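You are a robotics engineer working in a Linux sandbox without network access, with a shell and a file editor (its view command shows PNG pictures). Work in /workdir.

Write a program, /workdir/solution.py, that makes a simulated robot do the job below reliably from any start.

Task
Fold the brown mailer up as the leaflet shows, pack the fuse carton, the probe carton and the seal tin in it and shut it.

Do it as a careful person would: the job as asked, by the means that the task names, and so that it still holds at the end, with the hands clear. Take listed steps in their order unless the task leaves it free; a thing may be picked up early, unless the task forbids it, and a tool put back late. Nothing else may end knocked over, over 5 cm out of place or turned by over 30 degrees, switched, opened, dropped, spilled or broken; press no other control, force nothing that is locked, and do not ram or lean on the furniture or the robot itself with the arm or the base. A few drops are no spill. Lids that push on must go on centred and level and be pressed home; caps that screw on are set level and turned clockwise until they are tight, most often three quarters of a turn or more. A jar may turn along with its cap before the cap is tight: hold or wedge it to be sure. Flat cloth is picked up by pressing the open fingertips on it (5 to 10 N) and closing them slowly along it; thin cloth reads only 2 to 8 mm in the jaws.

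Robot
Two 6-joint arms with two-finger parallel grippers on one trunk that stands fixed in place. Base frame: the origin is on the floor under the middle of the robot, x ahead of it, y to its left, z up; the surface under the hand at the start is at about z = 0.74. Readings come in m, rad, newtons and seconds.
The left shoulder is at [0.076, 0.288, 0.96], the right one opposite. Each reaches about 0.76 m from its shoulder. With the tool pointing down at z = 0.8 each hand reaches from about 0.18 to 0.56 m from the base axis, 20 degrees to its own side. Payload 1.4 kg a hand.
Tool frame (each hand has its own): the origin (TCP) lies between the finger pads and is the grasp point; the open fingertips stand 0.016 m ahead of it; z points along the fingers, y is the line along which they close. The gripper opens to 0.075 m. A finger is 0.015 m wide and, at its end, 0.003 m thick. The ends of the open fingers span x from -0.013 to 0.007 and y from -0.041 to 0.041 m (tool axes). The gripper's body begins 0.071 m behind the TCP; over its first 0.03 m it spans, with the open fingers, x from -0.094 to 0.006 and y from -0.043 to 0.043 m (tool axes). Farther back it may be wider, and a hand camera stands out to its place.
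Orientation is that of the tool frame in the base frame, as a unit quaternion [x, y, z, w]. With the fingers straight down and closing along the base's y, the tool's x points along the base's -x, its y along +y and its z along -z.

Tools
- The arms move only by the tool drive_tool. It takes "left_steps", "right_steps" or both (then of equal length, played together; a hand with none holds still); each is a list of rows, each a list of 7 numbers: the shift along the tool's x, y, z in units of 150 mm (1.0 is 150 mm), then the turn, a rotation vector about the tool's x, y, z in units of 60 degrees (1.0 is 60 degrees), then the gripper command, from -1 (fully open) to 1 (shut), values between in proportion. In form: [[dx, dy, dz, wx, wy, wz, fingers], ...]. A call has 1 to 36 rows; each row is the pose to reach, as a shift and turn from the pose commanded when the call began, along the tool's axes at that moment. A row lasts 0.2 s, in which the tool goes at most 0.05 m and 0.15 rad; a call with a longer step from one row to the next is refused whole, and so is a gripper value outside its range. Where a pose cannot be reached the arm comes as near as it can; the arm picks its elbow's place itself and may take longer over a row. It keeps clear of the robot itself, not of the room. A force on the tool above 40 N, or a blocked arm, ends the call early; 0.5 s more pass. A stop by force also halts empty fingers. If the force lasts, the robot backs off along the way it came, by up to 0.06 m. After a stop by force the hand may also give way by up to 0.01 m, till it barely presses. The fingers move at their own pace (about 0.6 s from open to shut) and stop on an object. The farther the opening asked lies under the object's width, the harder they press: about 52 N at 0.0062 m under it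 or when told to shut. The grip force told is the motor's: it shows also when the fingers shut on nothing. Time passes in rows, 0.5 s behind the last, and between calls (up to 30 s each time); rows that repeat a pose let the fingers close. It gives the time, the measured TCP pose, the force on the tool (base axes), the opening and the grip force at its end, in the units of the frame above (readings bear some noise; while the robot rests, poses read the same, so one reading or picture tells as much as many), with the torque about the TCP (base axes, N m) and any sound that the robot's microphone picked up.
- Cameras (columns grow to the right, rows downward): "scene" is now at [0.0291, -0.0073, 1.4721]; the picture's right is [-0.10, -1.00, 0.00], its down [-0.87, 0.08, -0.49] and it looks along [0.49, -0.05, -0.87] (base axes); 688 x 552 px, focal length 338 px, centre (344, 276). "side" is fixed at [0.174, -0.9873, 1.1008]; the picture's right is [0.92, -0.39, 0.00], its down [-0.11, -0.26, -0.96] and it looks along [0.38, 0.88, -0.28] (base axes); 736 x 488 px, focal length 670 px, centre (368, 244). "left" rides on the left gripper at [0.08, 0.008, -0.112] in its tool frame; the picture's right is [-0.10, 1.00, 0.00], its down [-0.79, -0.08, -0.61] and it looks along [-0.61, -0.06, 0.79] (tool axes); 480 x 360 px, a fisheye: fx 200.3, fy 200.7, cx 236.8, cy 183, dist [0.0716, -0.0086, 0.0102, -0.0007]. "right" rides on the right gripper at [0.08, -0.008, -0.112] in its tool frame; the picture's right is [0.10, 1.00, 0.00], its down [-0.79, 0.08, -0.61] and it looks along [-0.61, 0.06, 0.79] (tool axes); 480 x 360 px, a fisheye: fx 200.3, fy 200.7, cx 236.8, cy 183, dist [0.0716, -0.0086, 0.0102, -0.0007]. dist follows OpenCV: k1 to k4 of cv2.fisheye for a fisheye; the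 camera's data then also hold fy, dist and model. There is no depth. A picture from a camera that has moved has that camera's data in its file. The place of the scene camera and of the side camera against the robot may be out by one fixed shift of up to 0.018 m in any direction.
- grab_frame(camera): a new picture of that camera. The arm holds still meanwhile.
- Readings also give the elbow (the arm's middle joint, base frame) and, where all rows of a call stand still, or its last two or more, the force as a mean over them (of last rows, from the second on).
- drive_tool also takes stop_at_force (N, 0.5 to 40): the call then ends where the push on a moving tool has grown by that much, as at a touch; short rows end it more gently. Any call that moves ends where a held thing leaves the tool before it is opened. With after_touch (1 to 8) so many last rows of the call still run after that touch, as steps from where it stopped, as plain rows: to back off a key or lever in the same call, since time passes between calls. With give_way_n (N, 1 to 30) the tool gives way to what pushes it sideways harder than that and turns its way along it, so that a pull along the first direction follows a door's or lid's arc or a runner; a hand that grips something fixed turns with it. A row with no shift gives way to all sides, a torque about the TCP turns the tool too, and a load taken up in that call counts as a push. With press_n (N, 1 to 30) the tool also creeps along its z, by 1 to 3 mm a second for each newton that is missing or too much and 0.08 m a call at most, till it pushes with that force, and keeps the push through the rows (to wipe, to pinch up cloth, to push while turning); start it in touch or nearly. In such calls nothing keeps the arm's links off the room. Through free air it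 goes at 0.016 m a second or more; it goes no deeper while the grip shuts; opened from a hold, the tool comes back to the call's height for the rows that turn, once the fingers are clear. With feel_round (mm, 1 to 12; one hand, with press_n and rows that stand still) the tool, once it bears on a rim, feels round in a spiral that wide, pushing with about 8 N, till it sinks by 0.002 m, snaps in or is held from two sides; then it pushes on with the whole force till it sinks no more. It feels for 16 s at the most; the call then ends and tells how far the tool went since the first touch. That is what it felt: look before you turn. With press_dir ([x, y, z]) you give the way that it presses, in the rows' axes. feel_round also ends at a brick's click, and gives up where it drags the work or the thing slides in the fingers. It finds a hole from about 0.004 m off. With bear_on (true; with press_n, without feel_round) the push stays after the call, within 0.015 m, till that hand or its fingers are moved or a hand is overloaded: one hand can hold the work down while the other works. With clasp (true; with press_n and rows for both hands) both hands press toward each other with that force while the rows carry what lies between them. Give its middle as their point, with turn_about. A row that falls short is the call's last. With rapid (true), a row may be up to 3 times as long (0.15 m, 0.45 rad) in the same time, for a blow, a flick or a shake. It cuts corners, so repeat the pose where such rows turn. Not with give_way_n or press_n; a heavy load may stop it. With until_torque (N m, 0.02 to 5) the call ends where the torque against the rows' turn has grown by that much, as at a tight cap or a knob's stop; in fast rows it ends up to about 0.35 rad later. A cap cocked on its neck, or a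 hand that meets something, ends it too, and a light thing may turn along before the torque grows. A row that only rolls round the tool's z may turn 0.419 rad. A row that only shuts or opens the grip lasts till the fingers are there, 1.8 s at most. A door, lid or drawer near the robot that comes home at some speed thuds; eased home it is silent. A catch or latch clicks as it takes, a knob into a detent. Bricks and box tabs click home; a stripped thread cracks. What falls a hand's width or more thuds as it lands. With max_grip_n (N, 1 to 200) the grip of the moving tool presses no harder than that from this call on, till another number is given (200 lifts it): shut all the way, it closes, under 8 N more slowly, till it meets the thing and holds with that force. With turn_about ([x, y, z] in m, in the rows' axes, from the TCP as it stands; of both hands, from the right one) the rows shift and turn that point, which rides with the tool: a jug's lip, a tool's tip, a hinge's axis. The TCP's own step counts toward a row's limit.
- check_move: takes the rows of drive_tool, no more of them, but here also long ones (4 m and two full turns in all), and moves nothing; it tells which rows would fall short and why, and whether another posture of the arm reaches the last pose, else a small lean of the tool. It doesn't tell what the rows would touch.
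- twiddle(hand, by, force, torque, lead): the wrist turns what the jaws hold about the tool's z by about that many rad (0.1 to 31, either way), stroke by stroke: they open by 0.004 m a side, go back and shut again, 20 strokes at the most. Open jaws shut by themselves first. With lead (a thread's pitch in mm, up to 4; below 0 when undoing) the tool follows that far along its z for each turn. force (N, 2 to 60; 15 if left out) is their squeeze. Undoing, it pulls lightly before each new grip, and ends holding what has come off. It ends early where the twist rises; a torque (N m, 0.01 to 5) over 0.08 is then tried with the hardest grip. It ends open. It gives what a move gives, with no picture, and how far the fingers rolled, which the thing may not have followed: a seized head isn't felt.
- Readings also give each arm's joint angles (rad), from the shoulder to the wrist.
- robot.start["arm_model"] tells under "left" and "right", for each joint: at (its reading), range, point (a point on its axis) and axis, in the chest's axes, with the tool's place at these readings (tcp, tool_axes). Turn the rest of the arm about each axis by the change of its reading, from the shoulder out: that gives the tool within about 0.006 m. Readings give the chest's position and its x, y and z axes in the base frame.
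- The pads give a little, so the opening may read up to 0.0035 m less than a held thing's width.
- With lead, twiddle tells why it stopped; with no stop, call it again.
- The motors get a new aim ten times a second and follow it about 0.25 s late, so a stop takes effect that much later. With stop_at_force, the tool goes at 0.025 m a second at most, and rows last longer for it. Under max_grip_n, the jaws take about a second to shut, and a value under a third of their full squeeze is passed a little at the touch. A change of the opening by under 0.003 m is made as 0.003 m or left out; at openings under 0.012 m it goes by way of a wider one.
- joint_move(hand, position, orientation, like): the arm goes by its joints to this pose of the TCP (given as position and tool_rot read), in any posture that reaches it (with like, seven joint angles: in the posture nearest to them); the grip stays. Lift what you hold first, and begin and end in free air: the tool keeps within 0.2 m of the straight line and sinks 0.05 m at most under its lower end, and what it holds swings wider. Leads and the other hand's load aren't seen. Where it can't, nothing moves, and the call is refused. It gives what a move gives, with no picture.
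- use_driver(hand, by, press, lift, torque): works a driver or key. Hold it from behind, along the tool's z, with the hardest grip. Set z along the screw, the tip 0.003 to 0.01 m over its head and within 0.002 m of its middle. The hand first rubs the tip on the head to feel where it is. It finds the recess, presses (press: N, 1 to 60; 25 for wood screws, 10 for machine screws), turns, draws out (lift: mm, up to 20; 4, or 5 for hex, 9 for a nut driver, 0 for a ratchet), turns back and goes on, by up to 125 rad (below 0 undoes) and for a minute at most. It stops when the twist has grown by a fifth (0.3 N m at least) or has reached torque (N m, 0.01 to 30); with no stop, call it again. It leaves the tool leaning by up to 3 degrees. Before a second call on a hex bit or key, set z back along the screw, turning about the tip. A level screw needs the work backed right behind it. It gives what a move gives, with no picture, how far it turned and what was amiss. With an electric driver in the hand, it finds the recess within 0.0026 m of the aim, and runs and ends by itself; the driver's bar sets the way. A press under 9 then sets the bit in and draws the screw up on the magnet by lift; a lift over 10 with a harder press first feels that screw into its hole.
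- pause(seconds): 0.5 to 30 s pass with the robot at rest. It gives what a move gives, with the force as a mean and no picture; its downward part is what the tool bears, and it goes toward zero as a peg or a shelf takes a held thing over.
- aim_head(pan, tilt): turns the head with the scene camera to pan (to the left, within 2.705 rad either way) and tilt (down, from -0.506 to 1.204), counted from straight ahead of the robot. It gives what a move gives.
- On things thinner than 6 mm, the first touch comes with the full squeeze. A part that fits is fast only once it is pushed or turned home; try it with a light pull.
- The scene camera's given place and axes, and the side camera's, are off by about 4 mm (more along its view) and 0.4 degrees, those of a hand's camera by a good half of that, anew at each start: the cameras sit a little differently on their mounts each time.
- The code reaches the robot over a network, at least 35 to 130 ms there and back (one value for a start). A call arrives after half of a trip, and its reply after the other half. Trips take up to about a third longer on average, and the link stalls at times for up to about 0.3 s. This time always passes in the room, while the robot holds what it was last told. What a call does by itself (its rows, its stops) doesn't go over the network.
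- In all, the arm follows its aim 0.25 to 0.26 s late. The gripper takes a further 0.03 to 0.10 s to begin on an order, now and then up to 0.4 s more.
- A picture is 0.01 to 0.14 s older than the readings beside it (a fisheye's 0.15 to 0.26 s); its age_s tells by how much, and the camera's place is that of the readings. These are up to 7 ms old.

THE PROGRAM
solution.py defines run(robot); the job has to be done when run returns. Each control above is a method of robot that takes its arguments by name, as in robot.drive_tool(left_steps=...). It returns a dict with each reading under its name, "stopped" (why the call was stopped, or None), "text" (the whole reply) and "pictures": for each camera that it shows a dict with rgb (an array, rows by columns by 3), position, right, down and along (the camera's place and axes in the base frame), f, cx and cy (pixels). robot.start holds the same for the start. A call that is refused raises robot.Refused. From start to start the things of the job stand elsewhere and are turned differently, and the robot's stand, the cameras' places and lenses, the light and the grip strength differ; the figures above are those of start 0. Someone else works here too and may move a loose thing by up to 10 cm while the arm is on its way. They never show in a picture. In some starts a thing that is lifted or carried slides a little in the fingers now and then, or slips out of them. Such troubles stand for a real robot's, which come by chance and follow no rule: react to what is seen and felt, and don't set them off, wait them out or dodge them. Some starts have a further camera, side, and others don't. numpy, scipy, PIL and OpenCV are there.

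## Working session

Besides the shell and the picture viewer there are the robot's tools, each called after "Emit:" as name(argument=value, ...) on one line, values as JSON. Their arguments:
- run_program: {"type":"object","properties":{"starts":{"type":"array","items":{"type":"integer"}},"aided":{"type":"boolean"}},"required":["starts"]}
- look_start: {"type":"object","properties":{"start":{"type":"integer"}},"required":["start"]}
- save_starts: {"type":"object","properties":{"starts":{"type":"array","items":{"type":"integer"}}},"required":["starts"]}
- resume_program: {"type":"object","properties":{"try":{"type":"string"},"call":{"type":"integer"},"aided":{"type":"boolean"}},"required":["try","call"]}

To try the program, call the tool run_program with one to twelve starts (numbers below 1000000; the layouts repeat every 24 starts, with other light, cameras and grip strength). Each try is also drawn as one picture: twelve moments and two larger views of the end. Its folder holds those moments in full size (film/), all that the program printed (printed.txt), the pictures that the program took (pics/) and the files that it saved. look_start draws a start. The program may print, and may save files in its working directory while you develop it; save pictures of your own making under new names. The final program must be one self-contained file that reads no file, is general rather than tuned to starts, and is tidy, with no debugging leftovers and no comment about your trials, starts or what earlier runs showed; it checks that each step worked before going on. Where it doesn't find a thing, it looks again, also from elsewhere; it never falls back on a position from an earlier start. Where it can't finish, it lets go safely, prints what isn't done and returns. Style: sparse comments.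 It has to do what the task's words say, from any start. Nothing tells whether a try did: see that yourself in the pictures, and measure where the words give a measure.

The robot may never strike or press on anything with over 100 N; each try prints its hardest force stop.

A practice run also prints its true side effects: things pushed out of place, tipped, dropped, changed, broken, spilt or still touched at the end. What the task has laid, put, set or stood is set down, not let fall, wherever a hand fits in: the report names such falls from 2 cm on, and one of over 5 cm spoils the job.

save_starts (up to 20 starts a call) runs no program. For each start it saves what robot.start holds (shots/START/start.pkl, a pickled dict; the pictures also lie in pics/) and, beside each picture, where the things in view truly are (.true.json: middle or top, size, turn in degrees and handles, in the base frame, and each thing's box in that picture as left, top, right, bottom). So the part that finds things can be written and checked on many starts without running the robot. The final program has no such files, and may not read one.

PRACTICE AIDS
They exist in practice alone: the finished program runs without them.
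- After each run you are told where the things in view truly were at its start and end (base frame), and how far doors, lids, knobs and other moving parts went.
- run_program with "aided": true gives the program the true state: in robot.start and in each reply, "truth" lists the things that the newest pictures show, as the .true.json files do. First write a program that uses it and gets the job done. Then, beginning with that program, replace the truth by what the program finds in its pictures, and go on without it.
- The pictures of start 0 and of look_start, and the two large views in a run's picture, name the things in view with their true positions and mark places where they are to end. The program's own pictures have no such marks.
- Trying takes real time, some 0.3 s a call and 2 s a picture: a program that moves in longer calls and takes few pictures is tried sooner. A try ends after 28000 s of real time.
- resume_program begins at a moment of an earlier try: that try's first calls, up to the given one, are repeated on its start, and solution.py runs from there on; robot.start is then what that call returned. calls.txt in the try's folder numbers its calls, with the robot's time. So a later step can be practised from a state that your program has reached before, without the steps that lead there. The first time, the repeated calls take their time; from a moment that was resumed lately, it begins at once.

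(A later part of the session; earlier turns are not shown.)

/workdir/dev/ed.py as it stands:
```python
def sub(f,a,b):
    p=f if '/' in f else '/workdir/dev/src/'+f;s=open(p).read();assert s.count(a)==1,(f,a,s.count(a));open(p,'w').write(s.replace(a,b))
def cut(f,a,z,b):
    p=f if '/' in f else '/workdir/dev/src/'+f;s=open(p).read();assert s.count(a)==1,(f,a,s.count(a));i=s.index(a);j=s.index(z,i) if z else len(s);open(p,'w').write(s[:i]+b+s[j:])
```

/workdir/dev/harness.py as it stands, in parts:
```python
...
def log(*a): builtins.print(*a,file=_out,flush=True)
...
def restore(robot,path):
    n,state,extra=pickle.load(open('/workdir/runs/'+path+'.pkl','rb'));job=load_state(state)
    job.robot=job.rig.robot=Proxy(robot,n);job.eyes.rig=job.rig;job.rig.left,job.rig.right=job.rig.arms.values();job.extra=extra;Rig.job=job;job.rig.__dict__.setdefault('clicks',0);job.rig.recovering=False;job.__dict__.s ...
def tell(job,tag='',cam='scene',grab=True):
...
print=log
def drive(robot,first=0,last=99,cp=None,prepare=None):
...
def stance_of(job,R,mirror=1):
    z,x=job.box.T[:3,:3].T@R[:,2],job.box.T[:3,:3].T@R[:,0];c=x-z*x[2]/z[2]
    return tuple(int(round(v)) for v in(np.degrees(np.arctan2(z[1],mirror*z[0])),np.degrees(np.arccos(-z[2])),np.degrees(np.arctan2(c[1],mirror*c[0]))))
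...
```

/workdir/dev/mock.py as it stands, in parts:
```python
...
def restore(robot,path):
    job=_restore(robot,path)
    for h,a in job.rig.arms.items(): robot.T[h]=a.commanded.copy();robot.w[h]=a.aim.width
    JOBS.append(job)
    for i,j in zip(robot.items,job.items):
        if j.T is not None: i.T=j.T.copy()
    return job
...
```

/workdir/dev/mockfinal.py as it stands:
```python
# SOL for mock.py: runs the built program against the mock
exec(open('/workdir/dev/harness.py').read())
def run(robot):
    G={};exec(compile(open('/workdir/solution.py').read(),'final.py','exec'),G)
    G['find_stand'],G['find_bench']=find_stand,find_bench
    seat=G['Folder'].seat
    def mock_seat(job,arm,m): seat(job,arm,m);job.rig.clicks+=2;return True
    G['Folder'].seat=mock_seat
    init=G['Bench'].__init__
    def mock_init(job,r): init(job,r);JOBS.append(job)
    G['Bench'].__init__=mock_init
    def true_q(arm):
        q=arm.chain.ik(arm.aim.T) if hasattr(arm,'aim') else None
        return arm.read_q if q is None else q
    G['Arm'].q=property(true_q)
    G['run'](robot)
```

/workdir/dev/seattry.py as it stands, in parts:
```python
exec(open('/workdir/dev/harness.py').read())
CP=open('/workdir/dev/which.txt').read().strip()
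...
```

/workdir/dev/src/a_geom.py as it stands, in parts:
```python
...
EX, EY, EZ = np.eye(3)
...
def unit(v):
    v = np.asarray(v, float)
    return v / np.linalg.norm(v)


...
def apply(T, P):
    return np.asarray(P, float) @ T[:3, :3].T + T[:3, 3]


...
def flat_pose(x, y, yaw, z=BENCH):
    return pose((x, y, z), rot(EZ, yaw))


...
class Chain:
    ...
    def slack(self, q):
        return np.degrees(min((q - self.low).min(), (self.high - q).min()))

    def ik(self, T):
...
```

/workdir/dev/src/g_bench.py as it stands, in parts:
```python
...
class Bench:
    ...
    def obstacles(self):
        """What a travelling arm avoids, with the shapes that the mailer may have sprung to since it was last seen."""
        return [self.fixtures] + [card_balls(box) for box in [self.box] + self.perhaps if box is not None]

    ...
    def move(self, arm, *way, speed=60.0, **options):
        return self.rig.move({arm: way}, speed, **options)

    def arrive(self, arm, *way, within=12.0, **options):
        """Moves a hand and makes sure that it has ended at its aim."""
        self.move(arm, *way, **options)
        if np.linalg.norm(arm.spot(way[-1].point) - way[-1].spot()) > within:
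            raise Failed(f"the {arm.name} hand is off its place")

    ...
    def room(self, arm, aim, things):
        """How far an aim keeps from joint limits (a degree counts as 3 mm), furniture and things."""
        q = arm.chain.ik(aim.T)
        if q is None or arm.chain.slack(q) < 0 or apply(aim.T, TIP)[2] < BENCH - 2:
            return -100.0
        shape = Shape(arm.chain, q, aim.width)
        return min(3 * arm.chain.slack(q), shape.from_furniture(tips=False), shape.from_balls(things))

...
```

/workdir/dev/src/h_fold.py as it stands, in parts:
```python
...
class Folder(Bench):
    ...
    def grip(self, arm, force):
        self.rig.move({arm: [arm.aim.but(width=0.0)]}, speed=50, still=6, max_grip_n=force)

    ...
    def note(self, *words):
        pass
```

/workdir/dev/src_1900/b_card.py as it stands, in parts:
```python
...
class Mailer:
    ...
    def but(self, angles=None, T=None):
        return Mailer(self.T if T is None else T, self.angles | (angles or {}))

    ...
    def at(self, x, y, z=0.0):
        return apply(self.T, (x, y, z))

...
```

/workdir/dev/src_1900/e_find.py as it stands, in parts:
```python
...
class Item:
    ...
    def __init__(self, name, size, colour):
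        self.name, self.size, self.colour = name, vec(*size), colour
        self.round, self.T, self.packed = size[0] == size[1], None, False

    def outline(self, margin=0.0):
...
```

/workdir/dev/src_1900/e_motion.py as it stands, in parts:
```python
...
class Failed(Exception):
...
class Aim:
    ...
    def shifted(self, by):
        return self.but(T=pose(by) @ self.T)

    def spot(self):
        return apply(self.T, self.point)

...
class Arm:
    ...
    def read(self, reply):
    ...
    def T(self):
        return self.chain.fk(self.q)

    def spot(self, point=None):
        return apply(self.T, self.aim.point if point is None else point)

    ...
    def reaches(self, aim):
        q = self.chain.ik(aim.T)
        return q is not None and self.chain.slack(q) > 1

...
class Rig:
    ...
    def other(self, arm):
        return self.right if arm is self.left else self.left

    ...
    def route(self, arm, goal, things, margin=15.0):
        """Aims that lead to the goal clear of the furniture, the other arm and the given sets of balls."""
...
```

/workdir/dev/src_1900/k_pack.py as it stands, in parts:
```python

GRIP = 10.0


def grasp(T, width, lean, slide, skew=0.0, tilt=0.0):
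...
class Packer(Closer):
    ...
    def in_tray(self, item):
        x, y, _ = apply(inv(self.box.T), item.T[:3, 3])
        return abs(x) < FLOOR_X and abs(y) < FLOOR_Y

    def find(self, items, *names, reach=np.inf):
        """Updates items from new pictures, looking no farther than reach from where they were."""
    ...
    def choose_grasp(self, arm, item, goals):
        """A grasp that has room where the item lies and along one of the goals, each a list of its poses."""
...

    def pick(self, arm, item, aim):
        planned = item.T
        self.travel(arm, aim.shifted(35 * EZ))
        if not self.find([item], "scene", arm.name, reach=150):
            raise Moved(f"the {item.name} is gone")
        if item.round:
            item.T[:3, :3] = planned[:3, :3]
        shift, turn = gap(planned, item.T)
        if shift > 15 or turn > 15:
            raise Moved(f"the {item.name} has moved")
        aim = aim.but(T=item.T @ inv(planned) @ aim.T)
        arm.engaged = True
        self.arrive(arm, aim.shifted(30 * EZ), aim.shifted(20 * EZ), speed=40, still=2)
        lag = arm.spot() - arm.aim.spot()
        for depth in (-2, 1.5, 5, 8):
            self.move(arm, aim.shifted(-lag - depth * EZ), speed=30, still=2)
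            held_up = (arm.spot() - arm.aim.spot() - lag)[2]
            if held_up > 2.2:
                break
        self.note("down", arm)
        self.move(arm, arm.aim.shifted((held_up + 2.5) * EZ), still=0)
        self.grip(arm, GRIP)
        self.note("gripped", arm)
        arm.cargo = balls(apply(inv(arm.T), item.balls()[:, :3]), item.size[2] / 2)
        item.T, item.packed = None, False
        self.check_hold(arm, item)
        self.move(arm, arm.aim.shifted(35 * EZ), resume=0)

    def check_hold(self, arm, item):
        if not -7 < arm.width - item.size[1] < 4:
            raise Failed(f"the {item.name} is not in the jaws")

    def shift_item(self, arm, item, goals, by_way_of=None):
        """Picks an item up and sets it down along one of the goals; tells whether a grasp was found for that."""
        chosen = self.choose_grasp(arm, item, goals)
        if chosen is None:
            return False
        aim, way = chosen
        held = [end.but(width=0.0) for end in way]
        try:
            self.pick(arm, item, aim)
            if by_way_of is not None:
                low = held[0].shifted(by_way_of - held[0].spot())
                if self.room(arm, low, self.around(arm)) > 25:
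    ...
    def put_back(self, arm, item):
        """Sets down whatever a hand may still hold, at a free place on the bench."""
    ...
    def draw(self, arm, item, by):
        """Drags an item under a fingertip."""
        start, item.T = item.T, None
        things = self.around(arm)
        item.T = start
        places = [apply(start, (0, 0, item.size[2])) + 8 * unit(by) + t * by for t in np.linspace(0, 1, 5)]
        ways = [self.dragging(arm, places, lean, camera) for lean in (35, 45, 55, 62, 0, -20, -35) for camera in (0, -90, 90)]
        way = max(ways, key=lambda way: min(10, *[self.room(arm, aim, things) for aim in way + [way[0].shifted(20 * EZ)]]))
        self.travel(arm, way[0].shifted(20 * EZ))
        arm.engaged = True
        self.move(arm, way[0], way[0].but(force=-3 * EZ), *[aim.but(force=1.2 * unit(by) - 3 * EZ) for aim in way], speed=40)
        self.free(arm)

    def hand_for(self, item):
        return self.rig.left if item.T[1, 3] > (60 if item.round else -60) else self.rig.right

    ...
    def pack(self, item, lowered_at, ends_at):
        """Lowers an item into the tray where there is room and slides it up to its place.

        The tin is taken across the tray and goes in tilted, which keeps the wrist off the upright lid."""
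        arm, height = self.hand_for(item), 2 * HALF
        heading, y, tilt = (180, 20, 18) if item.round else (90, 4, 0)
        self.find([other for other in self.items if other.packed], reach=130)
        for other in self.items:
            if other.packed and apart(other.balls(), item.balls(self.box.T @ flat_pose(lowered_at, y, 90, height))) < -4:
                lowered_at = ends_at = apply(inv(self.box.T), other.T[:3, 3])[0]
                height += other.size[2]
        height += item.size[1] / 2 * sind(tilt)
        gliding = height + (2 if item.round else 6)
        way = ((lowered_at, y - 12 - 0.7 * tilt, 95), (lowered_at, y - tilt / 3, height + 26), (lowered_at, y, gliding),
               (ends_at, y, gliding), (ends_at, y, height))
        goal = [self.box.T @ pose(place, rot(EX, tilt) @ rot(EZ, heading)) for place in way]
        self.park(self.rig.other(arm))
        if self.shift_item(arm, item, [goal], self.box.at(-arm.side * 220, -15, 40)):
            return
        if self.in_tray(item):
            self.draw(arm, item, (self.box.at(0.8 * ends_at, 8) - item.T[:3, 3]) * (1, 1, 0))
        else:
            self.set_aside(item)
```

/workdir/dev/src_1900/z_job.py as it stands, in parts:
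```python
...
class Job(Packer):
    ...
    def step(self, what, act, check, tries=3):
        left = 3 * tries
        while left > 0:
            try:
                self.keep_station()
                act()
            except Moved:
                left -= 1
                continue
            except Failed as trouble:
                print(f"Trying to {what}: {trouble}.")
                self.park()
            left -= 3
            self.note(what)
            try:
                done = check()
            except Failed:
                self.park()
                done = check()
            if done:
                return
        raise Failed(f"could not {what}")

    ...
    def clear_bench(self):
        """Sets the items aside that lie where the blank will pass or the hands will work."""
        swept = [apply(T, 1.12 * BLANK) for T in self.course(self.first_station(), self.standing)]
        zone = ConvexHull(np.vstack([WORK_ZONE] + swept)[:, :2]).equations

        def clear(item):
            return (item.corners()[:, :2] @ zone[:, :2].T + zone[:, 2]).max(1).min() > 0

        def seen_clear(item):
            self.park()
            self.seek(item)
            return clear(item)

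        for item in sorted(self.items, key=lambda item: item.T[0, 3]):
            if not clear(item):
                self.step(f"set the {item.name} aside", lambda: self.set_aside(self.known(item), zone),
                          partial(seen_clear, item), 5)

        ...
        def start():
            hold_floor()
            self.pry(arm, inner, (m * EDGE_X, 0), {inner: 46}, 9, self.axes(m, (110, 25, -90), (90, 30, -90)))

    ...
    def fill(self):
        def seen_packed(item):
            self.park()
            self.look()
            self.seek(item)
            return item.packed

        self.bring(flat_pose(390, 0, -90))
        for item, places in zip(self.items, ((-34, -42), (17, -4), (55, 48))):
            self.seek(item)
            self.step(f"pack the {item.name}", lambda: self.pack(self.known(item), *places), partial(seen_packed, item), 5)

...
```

```bash
cd /workdir/dev; cp -r src src_070; python3 - <<'E'
exec(open('ed.py').read())
f='k_pack.py'
cut(f,'        self.arrive(arm, aim.shifted(30 * EZ), aim.shifted(20 * EZ)','        self.grip(arm, GRIP)','''        self.touch_down(arm, aim)
''')
sub(f,'    def pick(self, arm, item, aim):','''    def touch_down(self, arm, aim):
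        """Lowers a hand in steps till it no longer follows, and takes the weight off its fingertips."""
        self.arrive(arm, aim.shifted(30 * EZ), aim.shifted(20 * EZ), speed=40, still=2, within=16)
        lag = arm.spot() - arm.aim.spot()
        lags = [lag[2]] * 2
        for depth in range(-6, 20, 4):
            self.move(arm, aim.shifted(-lag - depth * EZ), speed=30, still=2)
            lags.append((arm.spot() - arm.aim.spot())[2])
            if lags[-1] - lags[-2] > (2.4 if depth > -6 else 6):
                break
        self.note("down " + " ".join(f"{v:.1f}" for v in lags), arm)
        self.move(arm, arm.aim.shifted((lags[-1] - lags[-3] + 0.5) * EZ), still=0)

    def pick(self, arm, item, aim):''')
sub(f,'''        item.T, item.packed = None, False
        self.check_hold(arm, item)
''','''        item.T, item.packed, item.misses = None, False, item.misses + 1
        self.check_hold(arm, item)
        item.misses = 0
''')
sub(f,'        chosen = self.choose_grasp(arm, item, goals)\n','        chosen = self.choose_grasp(arm, item, goals) if item.misses < 2 else None\n')
sub(f,'''        except Failed:
            self.put_back(arm, item)''','''        except Failed:
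            item.astray = True
            self.put_back(arm, item)''')
sub(f,'''        item.T = start
        places = [apply(start''','''        item.T, item.misses = start, 0
        places = [apply(start''')
sub(f,'''        self.find([other for other in self.items if other.packed], reach=130)
''','''        item.packed = item.astray = False
        self.find([other for other in self.items if other.packed], reach=130)
''')
sub(f,'''        if self.shift_item(arm, item, [goal], self.box.at(-arm.side * 220, -15, 40)):''','''        if self.shift_item(arm, item, [goal], None if self.in_tray(item) else self.box.at(-arm.side * 220, -15, 40)):''')
sub('e_find.py','''        self.round, self.T, self.packed = size[0] == size[1], None, False
''','''        self.round, self.T, self.misses = size[0] == size[1], None, 0
        self.packed = self.astray = False
''')
sub('z_job.py','''            return item.packed
''','''            return item.packed and not item.astray
''')
sub('z_job.py','partial(seen_packed, item), 5)','partial(seen_packed, item), 7)')
sub('z_job.py','partial(seen_clear, item), 5)','partial(seen_clear, item), 7)')
sub('/workdir/dev/harness.py',"job.__dict__.setdefault('perhaps',[]);","job.__dict__.setdefault('perhaps',[]);[(i.__dict__.setdefault('misses',0),i.__dict__.setdefault('astray',False)) for i in job.items];")
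E
cat mock.py; cat > /tmp/repick.py <<'E'
import os;os.chdir('/tmp')
exec(open('/workdir/dev/harness.py').read())
class R: start={}; Refused=Exception
for cp in('068_start137/cp_11','068_start128/cp_11'):
  job=restore(R(),cp);job.box=job.box.but(T=flat_pose(395,0,-90))
  for k,(x,y,yaw) in((0,(-53,-13,81)),(0,(-30,0,60)),(0,(-40,10,10)),(1,(20,0,100)),(2,(50,0,0))):
    item=job.items[k];old=item.T;item.T=job.box.T@flat_pose(x,y,yaw,3);arm=job.hand_for(item)
    def fake(arm,item,goals,by=None):
        t=time.time();c=job.choose_grasp(arm,item,goals)
        ok=c and job.rig.route(arm,c[0].shifted(35*EZ),job.obstacles(),5) is not None
        builtins.print(cp,item.name,x,y,yaw,arm.name,by,c and (stance_of(job,c[0].T[:3,:3]),round(c[0].width)),ok,'%.1fs'%(time.time()-t));return True
    job.shift_item=fake;job.find=lambda *a,**k:True;job.park=lambda *a:None
    job.pack(item,*((-34,-42),(17,-4),(55,48))[k]);item.T=old
E
python3 /tmp/repick.py
```

```text
# dry run of solution.py against a kinematic stand-in: python3 mock.py START
import sys,os,traceback
D='/tmp/mock'+sys.argv[1];os.makedirs(D,exist_ok=True);os.chdir(D);os.environ.setdefault('DOG','120')
exec(compile(open(os.environ.get('SOL','/workdir/solution.py')).read(),'solution.py','exec'))
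STANDS=json.load(open('/workdir/dev/stands.json'));N=int(sys.argv[1]);_S=STANDS[str(N%24)]
find_stand=lambda pic: flat_pose(*_S[:3])
find_bench=lambda pic: (_S[3],_S[4])
_seat=Folder.seat
def _mock_seat(job,arm,m): _seat(job,arm,m);job.rig.clicks+=2;return True
Folder.seat=_mock_seat
JOBS=[]
_init=Bench.__init__
def _mock_init(job,r): _init(job,r);JOBS.append(job)
Bench.__init__=_mock_init
class Mock:
    class Refused(Exception): pass
    def __init__(s,n):
        s.start=start(n);s.ch={h:Chain(s.start['arm_model'][h],s.start['chest position']) for h in HANDS}
        s.T={h:s.ch[h].tool.copy() for h in HANDS};s.w={h:75 for h in HANDS};s.t=0;s.grip={h:200 for h in HANDS};s.held={};s.items=make_items();T=truth(n);s.box=true_box(T)
        for i in s.items: i.T=flat_pose(*np.array(T[i.name]['centre'][:2])*1000,T[i.name]['yaw'])
        s.mount={h:inv(s.T[h])@Picture(h,s.start['pictures'][h],cast=1).T for h in HANDS}
    def reply(s):
        r={'stopped':None,'text':'time_s: 0','time_s':s.t}
        for h in HANDS:
            q=s.ch[h].ik(s.T[h]);r|={h+'_position':list(s.T[h][:3,3]/1000),h+'_tool_rot':list(Rotation.from_matrix(s.T[h][:3,:3]).as_quat()),h+'_joint angles':list(np.insert(q,2,0)),h+'_width':s.w[h]/1000,h+'_gripper_force':0,h+'_force':[0,0,0],h+'_torque':[0,0,0]}
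        return r
    def drive_tool(s,**a):
        for h in HANDS:
            rows=a.get(h+'_steps')
            if not rows: continue
            assert len(rows)<=36;T0=s.T[h]
            for r in rows:
                T=T0@pose(np.array(r[:3])*150,expm(np.array(r[3:6])*np.pi/3));d,t=gap(T,s.T[h]);assert d<=50 and t<=8.6,(d,t);s.T[h]=T;s.w[h]=(1-r[6])*37.5
            for a_ in [JOBS[-1].rig.arms[h]]*(JOBS[-1].stand is not None):
                d=a_.shape().from_balls(JOBS[-1].standing)
                if d<5: log('NEAR STAND',h,round(d),[f.name for f in traceback.extract_stack() if 'src' in f.filename][-7:-3])
            n=len(rows);s.grip[h]=a.get('max_grip_n',s.grip[h])
            if h in s.held:
                i,rel=s.held[h];i.T=s.T[h]@rel
                if s.w[h]>i.size[1]: del s.held[h];i.T=flat_pose(*i.T[:2,3],yaw_of(i.T))
                else: s.w[h]=i.size[1]-1
            elif s.w[h]<8.4 and any(f.name=='seat' for f in traceback.extract_stack()): s.w[h]=8.4
            elif s.w[h]<1 and s.grip[h]<100:
                s.w[h]=10
                for i in s.items:
                    if np.linalg.norm(i.T[:3,3]-apply(s.T[h],TIP))<35 and s.grip[h]<12: i.T=flat_pose(*i.T[:2,3],yaw_of(i.T)+wrap(np.degrees(np.arctan2(s.T[h][1,1],s.T[h][0,1]))-90-yaw_of(i.T),180));s.held[h]=i,inv(s.T[h])@i.T;s.w[h]=i.size[1]-1
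        s.t+=.2*n+.6;return s.reply()
    def joint_move(s,hand,position,orientation,like): s.T[hand]=pose(np.array(position)*1000,Rotation.from_quat(orientation).as_matrix());return s.reply()
    def pause(s,seconds): s.t+=seconds;return s.reply()
    def aim_head(s,**a): return s.reply()
    def check_move(s,**a): return {'text':'every row is in reach'}
    def grab_frame(s,camera):
        if camera=='side': return {'pictures':{},'truth':None}
        d=dict(s.start['pictures'][camera])
        if camera in HANDS:
            T=s.T[camera]@s.mount[camera];d|=dict(position=T[:3,3]/1000,right=T[:3,0],down=T[:3,1],along=T[:3,2])
        job=JOBS[-1];pic=Picture(camera,d,cast=1);pic.given=pic.T.copy();job.eyes.place(pic);m=draw_mailer(pic,(job.box or s.box).frames())
        rgb=np.where(m[...,None]>0,np.array([190,150,105],'u1'),np.array([70,70,70],'u1'))
        for i,c in zip(s.items,((220,180,30),(230,230,230),(30,90,200))): pic.fill(rgb,cv2.convexHull(pic.project(i.corners()).astype('f4'))[:,0],c)
        d['rgb']=rgb
        return {'pictures':{camera:d},'truth':None}
def _true_q(arm):
    q=arm.chain.ik(arm.aim.T) if hasattr(arm,'aim') else None
    return arm.read_q if q is None else q
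Arm.q=property(_true_q)
_restore=restore
def restore(robot,path):
    job=_restore(robot,path)
    for h,a in job.rig.arms.items(): robot.T[h]=a.commanded.copy();robot.w[h]=a.aim.width
    JOBS.append(job)
    for i,j in zip(robot.items,job.items):
        if j.T is not None: i.T=j.T.copy()
    return job
cv2.imwrite=lambda *a:None
t=time.time();run(Mock(N%24));builtins.print(''.join([l[:170].rstrip()+chr(10) for l in open('out.txt') if l[0]!='[' and 'checkpoint' not in l and ('DONE' not in l or os.environ.get('ALL'))][-25:]),'cpu',time.time()-t)
068_start137/cp_11 fuse carton -53 -13 81 left None None None 5.4s
068_start137/cp_11 fuse carton -30 0 60 left None ((87, 33, -106), 75) True 4.5s
068_start137/cp_11 fuse carton -40 10 10 left None None None 6.2s
068_start137/cp_11 probe carton 20 0 100 left None ((86, 32, -94), 70) True 1.9s
068_start137/cp_11 seal tin 50 0 0 right None None None 5.0s
068_start128/cp_11 fuse carton -53 -13 81 left None None None 5.3s
068_start128/cp_11 fuse carton -30 0 60 left None ((87, 33, -106), 75) True 4.2s
068_start128/cp_11 fuse carton -40 10 10 left None None None 7.1s
068_start128/cp_11 probe carton 20 0 100 left None ((86, 32, -94), 70) True 2.3s
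068_start128/cp_11 seal tin 50 0 0 right None None None 5.9s
```

```bash
cd /workdir/dev; python3 build.py; (SOL=/workdir/dev/mockfinal.py OMP_NUM_THREADS=1 DOG=400 timeout 420 python3 mock.py 20 2>&1 | tail -4) & (SOL=/workdir/dev/mockfinal.py OMP_NUM_THREADS=1 DOG=400 timeout 420 python3 mock.py 3 2>&1 | tail -4); wait
```

```text
2487 lines, longest 128
Trying to pack the probe carton: a place is out of the left arm's reach.
Trying to pack the probe carton: a place is out of the left arm's reach.
Stopped: could not pack the probe carton. Not done: packing, shutting the lid.
 cpu 57.59004473686218
The mailer is folded, packed and shut.
 cpu 73.02166104316711
```

```bash
cd /workdir/dev; python3 - <<'E'
exec(open('ed.py').read())
f='k_pack.py'
sub(f,'''            self.move(arm, aim.shifted(-lag - depth * EZ), speed=30, still=2)
''','''            lower = aim.shifted(-lag - depth * EZ)
            if depth > -6 and not arm.reaches(lower):
                break
            self.move(arm, lower, speed=30, still=2)
''')
sub(f,'''        arm.engaged = True
        self.touch_down(arm, aim)
''','''        arm.engaged, item.misses = True, item.misses + 1
        self.touch_down(arm, aim)
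''')
sub(f,'        item.T, item.packed, item.misses = None, False, item.misses + 1\n','        item.T, item.packed = None, False\n')
E
cat > /tmp/far.py <<'E'
import os;os.chdir('/tmp')
exec(open('/workdir/dev/harness.py').read())
class R: start={}; Refused=Exception
job=restore(R(),'068_start137/cp_11');job.box=job.box.but(T=flat_pose(395,0,-90))
for x,y,yaw in((655,267,-76),(626,303,82),(585,377,176),(680,300,0),(650,400,45),(640,450,120),(600,520,-60)):
    item=job.items[1];item.T=flat_pose(x,y,yaw);arm=job.hand_for(item);job.items[0].T=None
    def fake(arm,item,goals,by=None):
        c=job.choose_grasp(arm,item,goals)
        builtins.print(x,y,yaw,c and (np.round(c[0].T[:3,2],2),np.round(c[0].T[2,1],2),round(c[0].width),[round(arm.chain.slack(q),1) if q is not None else None for d in(35,0,-5,-10,-15) for q in[arm.chain.ik(c[0].shifted(d*EZ).T)]]));return True
    job.shift_item=fake;job.find=lambda *a,**k:True;job.park=lambda *a:None
    job.pack(item,17,-4)
    job.travel=lambda arm,goal:builtins.print('   draw from',goal.spot(),np.round(goal.T[:3,2],2),'slack',arm.chain.slack(arm.chain.ik(goal.T)) if arm.chain.ik(goal.T) is not None else None)
    job.move=lambda arm,*way,**k:builtins.print('   rooms',[round(job.room(arm,a,job.standing)) for a in way]);job.free=lambda a:None
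    inward=(arm.chain.points[0]-item.T[:3,3])*(1,1,0);job.draw(arm,item,100*unit(inward))
E
python3 /tmp/far.py; python3 build.py; (SOL=/workdir/dev/mockfinal.py OMP_NUM_THREADS=1 DOG=400 timeout 420 python3 mock.py 20 2>&1 | tail -4) & (SOL=/workdir/dev/mockfinal.py OMP_NUM_THREADS=1 DOG=400 timeout 420 python3 mock.py 10 2>&1 | tail -4); wait
```

```text
655 267 -76 (array([ 0.3, -0.6, -0.7]), np.float64(0.0), 70, [np.float64(25.4), np.float64(29.7), np.float64(29.9), np.float64(30.1), np.float64(30.2)])
   draw from [647.  267.4 780. ] [ 0.6 -0.  -0.8] slack 60.21623841632643
   rooms [62, 62, 62, 62, 62, 62, 62]
626 303 82 (array([ 0.2,  0.5, -0.8]), np.float64(-0.14), 60, [np.float64(22.3), np.float64(28.7), np.float64(29.4), np.float64(30.2), np.float64(30.5)])
   draw from [618. 303. 780.] [ 0.6  0.  -0.8] slack 67.30348582011398
   rooms [62, 62, 62, 62, 62, 62, 62]
585 377 176 (array([ 0.5, -0. , -0.8]), np.float64(0.0), 60, [np.float64(71.7), np.float64(67.6), np.float64(67.0), np.float64(66.3), np.float64(65.7)])
   draw from [577.1 375.8 780. ] [ 0.6  0.1 -0.8] slack 74.4184724113803
   rooms [62, 62, 62, 62, 62, 62, 62]
680 300 0 (array([ 0.5,  0. , -0.8]), np.float64(0.0), 60, [np.float64(38.1), np.float64(40.9), np.float64(41.1), np.float64(41.3), np.float64(41.4)])
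   draw from [672. 300. 780.] [ 0.6  0.  -0.8] slack 48.84913798408029
   rooms [62, 62, 62, 62, 62, 62, 62]
650 400 45 (array([ 0.4,  0.4, -0.8]), np.float64(0.0), 60, [np.float64(39.6), np.float64(42.5), np.float64(42.7), np.float64(42.9), np.float64(43.1)])
   draw from [642.1 398.7 780. ] [ 0.6  0.1 -0.8] slack 59.54467220287881
   rooms [62, 62, 62, 62, 62, 62, 62]
640 450 120 (array([ 0.5, -0.3, -0.8]), np.float64(0.14), 70, [np.float64(33.9), np.float64(37.8), np.float64(38.2), np.float64(38.4), np.float64(38.6)])
   draw from [632.3 448.  780. ] [ 0.6  0.1 -0.8] slack 59.3619788912174
   rooms [62, 62, 62, 62, 62, 62, 62]
600 520 -60 (array([ 0.5, -0.3, -0.8]), np.float64(0.14), 70, [np.float64(34.6), np.float64(40.4), np.float64(41.1), np.float64(41.8), np.float64(42.5)])
   draw from [592.6 517.  780. ] [ 0.5  0.2 -0.8] slack 63.415715253692724
   rooms [62, 62, 62, 62, 62, 62, 62]
2490 lines, longest 128
Trying to pack the probe carton: a place is out of the left arm's reach.
Trying to pack the probe carton: a place is out of the left arm's reach.
Stopped: could not pack the probe carton. Not done: packing, shutting the lid.
 cpu 65.09092783927917
The mailer is folded, packed and shut.
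 cpu 83.07217216491699
```

```bash
cd /workdir/dev; sed -n 1,75p src/c_body.py; cat > /tmp/tb.py <<'E'
exec(open('/workdir/dev/harness.py').read())
import traceback
_fi=Failed.__init__
def _init(s,*a):
    _fi(s,*a)
    if 'reach' in a[0]:
        f=sys._getframe(1);log('TB',[f'{f.name}:{f.lineno}' for f in traceback.extract_stack() if 'src' in f.filename][-7:],f.f_locals['aim'].T[:3,3],f.f_locals['aim'].T[:3,2]*100,np.degrees(f.f_locals['before']))
Failed.__init__=_init
def run(robot):
    job=restore(robot,'../../tmp/mock20/cp_11') if 0 else None
    drive(robot)
E
SOL=/tmp/tb.py OMP_NUM_THREADS=1 DOG=400 timeout 420 python3 mock.py 20 >/dev/null 2>&1; grep "^TB\|^Trying\|FAILED" /tmp/mock20/out.txt | cut -c1-300
```

```text
def block(xs, ys, zs):
    return np.array([(x, y, z) for x in xs for y in ys for z in zs], float)


def rod(a, b, radius):
    along = unit(b - a)
    u = unit(cross(along, EX if abs(along[0]) < 0.8 else EY))
    ring = [radius * (cosd(t) * u + sind(t) * cross(along, u)) for t in range(0, 360, 45)]
    return np.array([end + r for end in (a, b) for r in ring])


def faces(piece):
    return np.unique(np.round(ConvexHull(piece).equations, 4), axis=0)


def edge_points(piece, count):
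    i, j = np.triu_indices(len(piece), 1)
    return np.vstack([piece] + [piece[i] + t * (piece[j] - piece[i]) for t in np.linspace(0, 1, count + 2)[1:-1]])


# Convex pieces of a gripper in its tool frame; the finger is the +y one, shut.
FINGER = np.vstack([block((-11, 6), (0, 3), [16]), block((-94, 6), (2, 23), [-58]), block((-94, 6), (2, 23), [-72])])
PALM = [block((-94, 6), (-43, 43), (-72, -100)), block((66, 105), (-22, 22), (-105, -142))]
FINGER_FACES, PALM_FACES = faces(FINGER), [faces(piece) for piece in PALM]
PLATE = block((-300, 140), (-420, 420), (800, 890))


def hand_pieces(width):
    finger = FINGER + (0, width / 2, 0)
    return [finger, finger * (1, -1, 1)] + PALM


def limbs(T, points, dirs):
    """The rest of an arm as capsules: two ends and a radius each."""
    _, shoulder, elbow, wrist, side_motor, roll = points
    up = cross(dirs[2], unit(wrist - elbow))
    up *= np.sign(up @ (elbow - shoulder))
    inward = dirs[4] * np.sign(dirs[4] @ (roll - side_motor))
    return [
        (*apply(T, [(-15, 0, -140), (80, 0, -125)]), 11),
        (*apply(T, [(-44, 0, -115), (-44, 0, -175)]), 36),
        (side_motor + 25 * inward, side_motor - 25 * inward, 40),
        (wrist - 20 * dirs[3], wrist + 20 * dirs[3], 42),
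        (wrist, side_motor, 36),
        (elbow + 55 * up, wrist, 38),
        (elbow + 55 * up, elbow, 54),
        (shoulder, elbow, 42),
    ]


def from_segment(P, a, b):
    t = np.clip((P - a) @ (b - a) / ((b - a) @ (b - a)), 0, 1)
    return np.sqrt(np.sum((P - a - t[:, None] * (b - a)) ** 2, axis=1))


def balls(points, radius):
    return np.column_stack([points, np.full(len(points), radius)])


def apart(first, second):
    return (cdist(first[:, :3], second[:, :3]) - first[:, 3:] - second[:, 3]).min()


class Shape:
    """The room that an arm takes up in one posture."""

    def __init__(self, chain, q, width):
        self.T, points, dirs = chain.links(q)
        self.width, self.limbs = width, limbs(self.T, points, dirs)

    def pieces(self):
        hand = [apply(self.T, piece) for piece in hand_pieces(self.width)]
        return hand + [rod(a - 0.6 * r * unit(b - a), b + 0.6 * r * unit(b - a), r) for a, b, r in self.limbs]
TB ['shift_item:136', 'pick:115', 'touch_down:89', 'arrive:76', 'move:72', 'move:214', 'commands:117'] [650.3 279.6 789.9] [ 26.3 -62.4 -73.6] [ -5.1  74.7  31.5  56.8  50.3 -76.2]
Trying to pack the probe carton: a place is out of the left arm's reach.
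TB ['shift_item:136', 'pick:115', 'touch_down:89', 'arrive:76', 'move:72', 'move:214', 'commands:117'] [650.3 279.6 789.9] [ 26.3 -62.4 -73.6] [ -5.1  74.7  31.5  56.8  50.3 -76.2]
Trying to pack the probe carton: a place is out of the left arm's reach.
TB ['shift_item:136', 'pick:115', 'touch_down:89', 'arrive:76', 'move:72', 'move:214', 'commands:117'] [650.3 279.6 789.9] [ 26.3 -62.4 -73.6] [ -5.1  74.7  31.5  56.8  50.3 -76.2]
Trying to pack the probe carton: a place is out of the left arm's reach.
TB ['shift_item:136', 'pick:115', 'touch_down:89', 'arrive:76', 'move:72', 'move:214', 'commands:117'] [650.3 279.6 789.9] [ 26.3 -62.4 -73.6] [ -5.1  74.7  31.5  56.8  50.3 -76.2]
Trying to pack the probe carton: a place is out of the left arm's reach.
TB ['shift_item:136', 'pick:115', 'touch_down:89', 'arrive:76', 'move:72', 'move:214', 'commands:117'] [650.3 279.6 789.9] [ 26.3 -62.4 -73.6] [ -5.1  74.7  31.5  56.8  50.3 -76.2]
Trying to pack the probe carton: a place is out of the left arm's reach.
== FAILED packing Failed('could not pack the probe carton')
```

```bash
cd /workdir/runs; grep -l "draw" */solution.py | tr '\n' ' '; echo; grep -h "found prob\|-- set the probe\|-- pack the probe" 0[45]*_start{3,20,10}/out.txt 2>/dev/null| cut -c1-90 | head -40; for d in 070_start147; do python3 - $d <<'E'
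import sys
L=[l.split() for l in open(sys.argv[1]+'/calls.txt')]
t=[float(l[1]) for l in L];k=[l[3] for l in L]
s=['g' if k[i]=='grab_frame' else ('P' if k[i]=='pause' else 'J' if k[i]=='joint_move' else '')+'%.1f'%(t[i]-t[i-1]) for i in range(len(L))]
print(' '.join(s[38:105]))
E
done; sed -n '/^class Chain/,$p' ../dev/src/a_geom.py
```

```text
016_start23/solution.py 019_start23/solution.py 020_start23/solution.py 021_start23/solution.py 022_start23/solution.py 023_start23/solution.py 024_start23/solution.py 025_start23/solution.py 026_start23/solution.py 027_start23/solution.py 031_start23/solution.py 032_start23/solution.py 033_start23/solution.py 034_start23/solution.py 036_start23/solution.py 037_start23/solution.py 038_start23/solution.py 039_start23/solution.py 040_start23/solution.py 041_start23/solution.py 042_start23/solution.py 044_start23/solution.py 045_start23/solution.py 046_start23/solution.py 047_start23/solution.py 054_start20/solution.py 058_start11/solution.py 059_start11/solution.py 067_start120/solution.py 067_start122/solution.py 067_start124/solution.py 067_start128/solution.py 067_start129/solution.py 067_start131/solution.py 067_start132/solution.py 067_start135/solution.py 067_start136/solution.py 067_start137/solution.py 067_start138/solution.py 067_start139/solution.py 070_start145/solution.py 070_start147/solution.py 070_start149/solution.py 070_start150/solution.py 070_start151/solution.py 070_start154/solution.py 070_start157/solution.py 070_start158/solution.py 070_start164/solution.py 070_start165/solution.py 070_start166/solution.py 070_start167/solution.py 
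[39] found prob [632.5 295.2] 79 ([626, 303, 750] 82.0 0) | fuse None ([451, 272, 748] 155
[40] found prob [632.5 295.2] 79 ([626, 303, 750] 82.0 0) | fuse [455.  266.7] 154 ([451, 
[41] found prob [632.5 295.2] 79 ([626, 303, 750] 82.0 0) | fuse [455.  266.7] 154 ([451, 
[39] found prob [656.8 267.5] 101 ([655, 267, 750] -76.0 0) | fuse None ([356, 361, 748] -
[40] found prob [656.8 267.5] 101 ([655, 267, 750] -76.0 0) | fuse [352.4 359.1] 63 ([356,
[41] found prob [656.8 267.5] 101 ([655, 267, 750] -76.0 0) | fuse [352.4 359.1] 63 ([356,
[44] found prob [656.8 267.5] 101 ([655, 267, 750] -76.0 0) | fuse [356.4 364.1] 64 ([356,
[59] found prob [656.8 267.5] 101 ([655, 267, 750] -76.0 0) | fuse [358.7 382.7] 15 ([362,
[39] found prob [656.7 266.2] 102 ([655, 267, 750] -76.0 0) | fuse None ([356, 361, 748] -
[40] found prob [656.7 266.2] 102 ([655, 267, 750] -76.0 0) | fuse [351.8 358.4] 61 ([356,
[41] found prob [656.7 266.2] 102 ([655, 267, 750] -76.0 0) | fuse [351.8 358.4] 61 ([356,
[44] found prob [656.7 266.2] 102 ([655, 267, 750] -76.0 0) | fuse [356.6 363.6] 64 ([356,
[59] found prob [656.7 266.2] 102 ([655, 267, 750] -76.0 0) | fuse [357.6 381.8] 19 ([362,
[39] found prob [656.4 266.8] 101 ([655, 267, 750] -76.0 0) | fuse None ([356, 361, 748] -
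[40] found prob [656.4 266.8] 101 ([655, 267, 750] -76.0 0) | fuse [352.1 358.8] 63 ([356,
[41] found prob [656.4 266.8] 101 ([655, 267, 750] -76.0 0) | fuse [352.1 358.8] 63 ([356,
[44] found prob [656.4 266.8] 101 ([655, 267, 750] -76.0 0) | fuse [356.  363.5] 64 ([356,
[59] found prob [656.4 266.8] 101 ([655, 267, 750] -76.0 0) | fuse [355.8 381.9] 15 ([359,
[39] found prob [656.4 267.3] 101 ([655, 267, 750] -76.0 0) | fuse None ([356, 361, 748] -
[40] found prob [656.4 267.3] 101 ([655, 267, 750] -76.0 0) | fuse [352.4 360.1] 63 ([356,
[41] found prob [656.4 267.3] 101 ([655, 267, 750] -76.0 0) | fuse [352.4 360.1] 63 ([356,
[44] found prob [656.4 267.3] 101 ([655, 267, 750] -76.0 0) | fuse [356.3 363.9] 65 ([356,
[60] found prob [656.4 267.3] 101 ([655, 267, 750] -76.0 0) | fuse [355.3 381.4] 19 ([360,
[39] found prob [583.7 383. ] -3 ([585, 377, 750] 176.0 0) | fuse None ([289, 376, 748] 46
[40] found prob [583.7 383. ] -3 ([585, 377, 750] 176.0 0) | fuse [276.9 378.5] 65 ([289, 
[41] found prob [583.7 383. ] -3 ([585, 377, 750] 176.0 0) | fuse [276.9 378.5] 65 ([289, 
[44] found prob [583.7 383. ] -3 ([585, 377, 750] 176.0 0) | fuse [276.9 378.5] 65 ([289, 
[57] found prob [583.7 383. ] -3 ([585, 377, 750] 176.0 0) | fuse [276.9 378.5] 65 ([289, 
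[548] found prob [583.1 383.2] -3 ([585, 377, 750] 176.0 0) | fuse [276.9 378.5] 65 ([289,
[551] found prob [584.7 384. ] -3 ([585, 377, 750] 176.0 0) | fuse [276.9 378.5] 65 ([289,
[565] -- pack the probe carton
[568] found prob [408.5  43.1] 4 IN[-40.2   2.8   3. ] ([407, 41, 753] 179.0 0) | fuse [27
[569] found prob [408.5  43.1] 4 IN[-40.2   2.8   3. ] ([407, 41, 753] 179.0 0) | fuse [27
[572] found prob [408.5  43.1] 4 IN[-40.2   2.8   3. ] ([407, 41, 753] 179.0 0) | fuse [24
[575] found prob [408.5  43.1] 4 IN[-40.2   2.8   3. ] ([407, 41, 753] 179.0 0) | fuse [24
[592] found prob [408.5  43.1] 4 IN[-39.6   1.9   3. ] ([408, 46, 753] 176.0 0) | fuse [42
[595] found prob [408.5  43.1] 4 IN[-39.6   1.9   3. ] ([408, 45, 753] 176.0 0) | fuse [55
[598] found prob [408.5  43.1] 4 IN[-39.6   1.9   3. ] ([408, 45, 753] 176.0 0) | fuse [61
[606] found prob [408.5  43.1] 4 IN[-70.5  51.2   3.1] ([352, 36, 753] 157.0 0) | fuse [51
[624] found prob [408.5  43.1] 4 IN[-22.4 102.3   3. ] ([312, 69, 753] 174.0 0) | fuse [47
g g g 3.7 g g 1.6 1.7 1.2 1.2 0.9 4.0 1.5 3.7 1.8 2.3 1.4 2.9 g 4.5 g g 1.6 1.7 4.1 g 4.7 g g 2.2 g g 1.8 1.7 1.2 0.9 4.3 1.5 3.5 1.9 2.2 1.5 2.9 g 5.4 g g 1.5 5.2 1.4 1.6 9.4 1.0 2.9 5.4 5.6 g 6.0 g g 1.6 5.5 1.5 1.7 3.7 1.3 2.8
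class Chain:
    """Kinematics of one arm."""

    USED = [0, 1, 3, 4, 5, 6]
    WRIST = vec(-44, 0, -166)

    def __init__(self, model, chest):
        chest = np.array(chest)
        self.at = np.array(model["at"])[self.USED]
        self.points = (np.array(model["point"])[self.USED] + chest) * 1000
        self.axes = np.array([unit(model["axis"][i]) for i in self.USED])
        self.low, self.high = np.array(model["range"])[self.USED].T
        R = Rotation.from_matrix(np.array(model["tool_axes"]).T).as_matrix()
        self.tool = pose((np.array(model["tcp"]) + chest) * 1000, R)
        self.side = -np.sign(self.axes[0, 2])

    def links(self, q):
        R, t = np.eye(3), np.zeros(3)
        points, dirs = np.empty((6, 3)), np.empty((6, 3))
        for i in range(6):
            a, p = R @ self.axes[i], R @ self.points[i] + t
            points[i], dirs[i] = p, a
            Q = expm(a * (q[i] - self.at[i]))
            R, t = Q @ R, Q @ (t - p) + p
        return pose(t, R) @ self.tool, points, dirs

    def fk(self, q):
        return self.links(q)[0]

    def jacobian(self, q, point=(0, 0, 0)):
        """The tool's pose and the Jacobian of a point given in the tool's frame."""
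        T, points, dirs = self.links(q)
        return T, np.vstack([cross(dirs.T, (apply(T, point) - points).T), dirs.T])

    def rough_ik(self, T):
        """Closed-form joint angles for the nominal arm, or None beyond its reach."""
        wrist = apply(T, self.WRIST) - self.points[0]
        pan = np.arctan2(wrist[1], wrist[0])
        out, normal = vec(np.cos(pan), np.sin(pan), 0), vec(-np.sin(pan), np.cos(pan), 0)
        z = T[:3, 2]
        pitch = np.arctan2(z @ out, z[2]) % (2 * np.pi)
        r = wrist @ out - 20 - 74 * np.sin(pitch)
        h = wrist[2] - 41 - 74 * np.cos(pitch)
        upper, fore = 264.0, 252.2
        c = (r * r + h * h - upper ** 2 - fore ** 2) / (2 * upper * fore)
        if abs(c) > 0.985:
            return None
        bend = np.arccos(c)
        lean = np.arctan2(r, h) - np.arctan2(fore * np.sin(bend), upper + fore * c)
        yaw_axis = out * -np.cos(pitch) + EZ * np.sin(pitch)
        roll = np.arctan2(T[:3, 1] @ yaw_axis, -T[:3, 0] @ yaw_axis)
        return vec(-self.side * pan, lean, bend + 0.2402, pitch - lean - bend - 0.2402,
                   np.pi / 2 + self.side * np.arcsin(np.clip(z @ normal, -1, 1)), -self.side * roll)

    def slack(self, q):
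        return np.degrees(min((q - self.low).min(), (self.high - q).min()))

    def ik(self, T):
        q = self.rough_ik(T)
        if q is None:
            return None
        now, J = self.jacobian(q)
        e = np.r_[T[:3, 3] - now[:3, 3], logm(T[:3, :3] @ now[:3, :3].T)]
        scale = vec(1, 1, 1, 200, 200, 200)
        J = J * scale[:, None]
        return q + J.T @ np.linalg.solve(J @ J.T + 30 * np.eye(6), e * scale)
```

```bash
cd /workdir/runs; cat 054_start20/solution.py | cut -c1-200 | head -30; grep -v " box \|fit " 054_start20/out.txt | cut -c1-200 | tail -20
```

```text
exec(open('/workdir/dev/harness.py').read())
def ears(self,arm,m,stance,point,thick,force,end=95):
    def places(box,out):
        edge = np.interp(out, (0,36, 58), (128,125.5, 113))
        a, b = (box.on(wall + "_ear" + SIDE[m], m * (EAR_X + out), side * edge, HALF) for wall, side in (("front", -1), ("back", 1)))
        return (a+b)/2,(b - a) @ box.dir(0, 1) - thick
    out=next(o for o in range(26,58) if places(self.box,o)[1]<OPEN)
    R, way = self.axes(-m, stance)[0], []
    for t in np.linspace(0, 1, 4):
        box = self.box.but({wall: self.box.angles[wall] * (1 - t) + end * t for wall in ("front", "back")})
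        place,width=places(box,out)
        way.append(aim_at(place, R, width, point, -(0.7 + 0.3 * t) * force * EZ))
    log('out',out,'widths',[round(a.width) for a in way],'room',[round(self.room(arm,a,self.around(arm,touched=CREASES))) for a in way])
    self.approach(arm, way[0], 30 * EZ)
    self.move(arm, way[0].but(force=(0, 0, 0)), way[0], speed=20)
    self.note("on ears", arm,'side')
    for a in way[1:]:
        self.move(arm, a, speed=8, still=2); self.note("ears", arm,'side')
def run(robot):
    job=restore(robot,'052_start20/cp_9');L=job.rig.left
    job.park();job.look(loose={'front':3,'back':3})
    for k in range(3):
        ears(job,L,-1,(0,66,180),(6,0,0),7,16)
        job.withdraw(L,35*EZ);job.look('scene','left',loose={'front':8,'back':8});tell(job,'free','side')
out 46 widths [74, 53, 34, 17] room [14, 13, 12, 8]
[300] on ears l at [-104.9   -4.9   74.9] off [0.6 2.8 3.6] push [  1.    0.3 -13.5] felt [  0.6  -0.4 -14.2] w 74.8
[302] ears l at [-105.9   -0.2   70.1] off [-0.3  4.7  2.4] push [  1.   -0.3 -15.1] felt [  0.8   1.7 -14.4] w 52.6
[304] ears l at [-106.2    0.1   65.5] off [-0.6  2.5  3. ] push [  1.3  -0.1 -17. ] felt [  1.7   2.1 -16.3] w 33.3
[306] ears l at [-106.6    0.9   58.4] off [-1.   1.2  2.7] push [  1.8   0.5 -18.7] felt [  2.2   2.2 -18.7] w 14.8
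out 38 widths [75, 59, 45, 32] room [13, 13, 12, 11]
[316] on ears l at [-103.1   -4.4   73.3] off [0.5 1.3 2.3] push [  0.7   0.6 -12.3] felt [  1.4  -1.7 -13.6] w 72.2
[318] ears l at [-104.5    1.2   70.2] off [-0.9  5.   1.7] push [  1.1  -0.1 -14.5] felt [  1.    1.1 -14.1] w 59.1
[320] ears l at [-104.9    2.1   66.8] off [-1.3  4.1  1.7] push [  0.9  -0.2 -15.7] felt [  1.5   1.3 -16.3] w 44.8
[322] ears l at [-104.3    2.4   62.6] off [-0.7  2.8  1.7] push [  1.2  -0.  -18.1] felt [  1.5   1.6 -18. ] w 30.5
out 38 widths [74, 59, 45, 32] room [13, 13, 12, 11]
[332] on ears l at [-102.7   -3.9   72.5] off [0.8 2.  1.5] push [  0.9   0.4 -13.1] felt [  0.5  -1.5 -13.9] w 72.0
[334] ears l at [-103.9    1.4   69.8] off [-0.5  5.3  1.3] push [  1.   -0.1 -14.5] felt [  0.7   1.9 -14.4] w 59.1
[336] ears l at [-104.2    2.    66.6] off [-0.8  4.1  1.6] push [  1.3  -0.  -16.7] felt [  2.    1.3 -15.9] w 44.2
[338] ears l at [-105.8    2.5   62.4] off [-2.4  2.9  1.4] push [  1.5  -0.  -17.7] felt [  1.5   1.  -17.7] w 30.2
```

```bash
cd /workdir/dev; python3 - <<'E'
exec(open('ed.py').read())
f='k_pack.py'
sub(f,'''                    continue
                if (lean, slide) not in ends:''','''                    continue
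                if not arm.reaches(aim.shifted(35 * EZ + STRETCH * unit(start[:3, 3] - arm.chain.points[0]))):
                    continue
                if (lean, slide) not in ends:''')
sub(f,'GRIP = 10.0\n','GRIP = 10.0\nSTRETCH = 25.0  # the reach that an arm must have to spare at a grasp\n')
E
sed -i 's/round(arm.chain.slack(q),1) if q is not None else None for d in(35,0,-5,-10,-15)/round(np.degrees(q[2])) if q is not None else None for d in(35,0)/' /tmp/far.py; python3 /tmp/far.py | grep -v "^   "
```

```text
655 267 -76 (array([ 0.4, -0.5, -0.7]), np.float64(0.14), 70, [55, 57])
626 303 82 (array([ 0.3,  0.5, -0.8]), np.float64(-0.14), 70, [54, 56])
585 377 176 (array([ 0.5, -0. , -0.8]), np.float64(0.0), 60, [86, 88])
680 300 0 (array([ 0.7,  0. , -0.7]), np.float64(0.0), 60, [67, 68])
650 400 45 (array([ 0.5,  0.5, -0.7]), np.float64(0.0), 60, [64, 65])
640 450 120 (array([ 0.5, -0.4, -0.7]), np.float64(0.14), 70, [50, 52])
600 520 -60 (array([ 0.5, -0.4, -0.7]), np.float64(0.14), 70, [49, 51])
```

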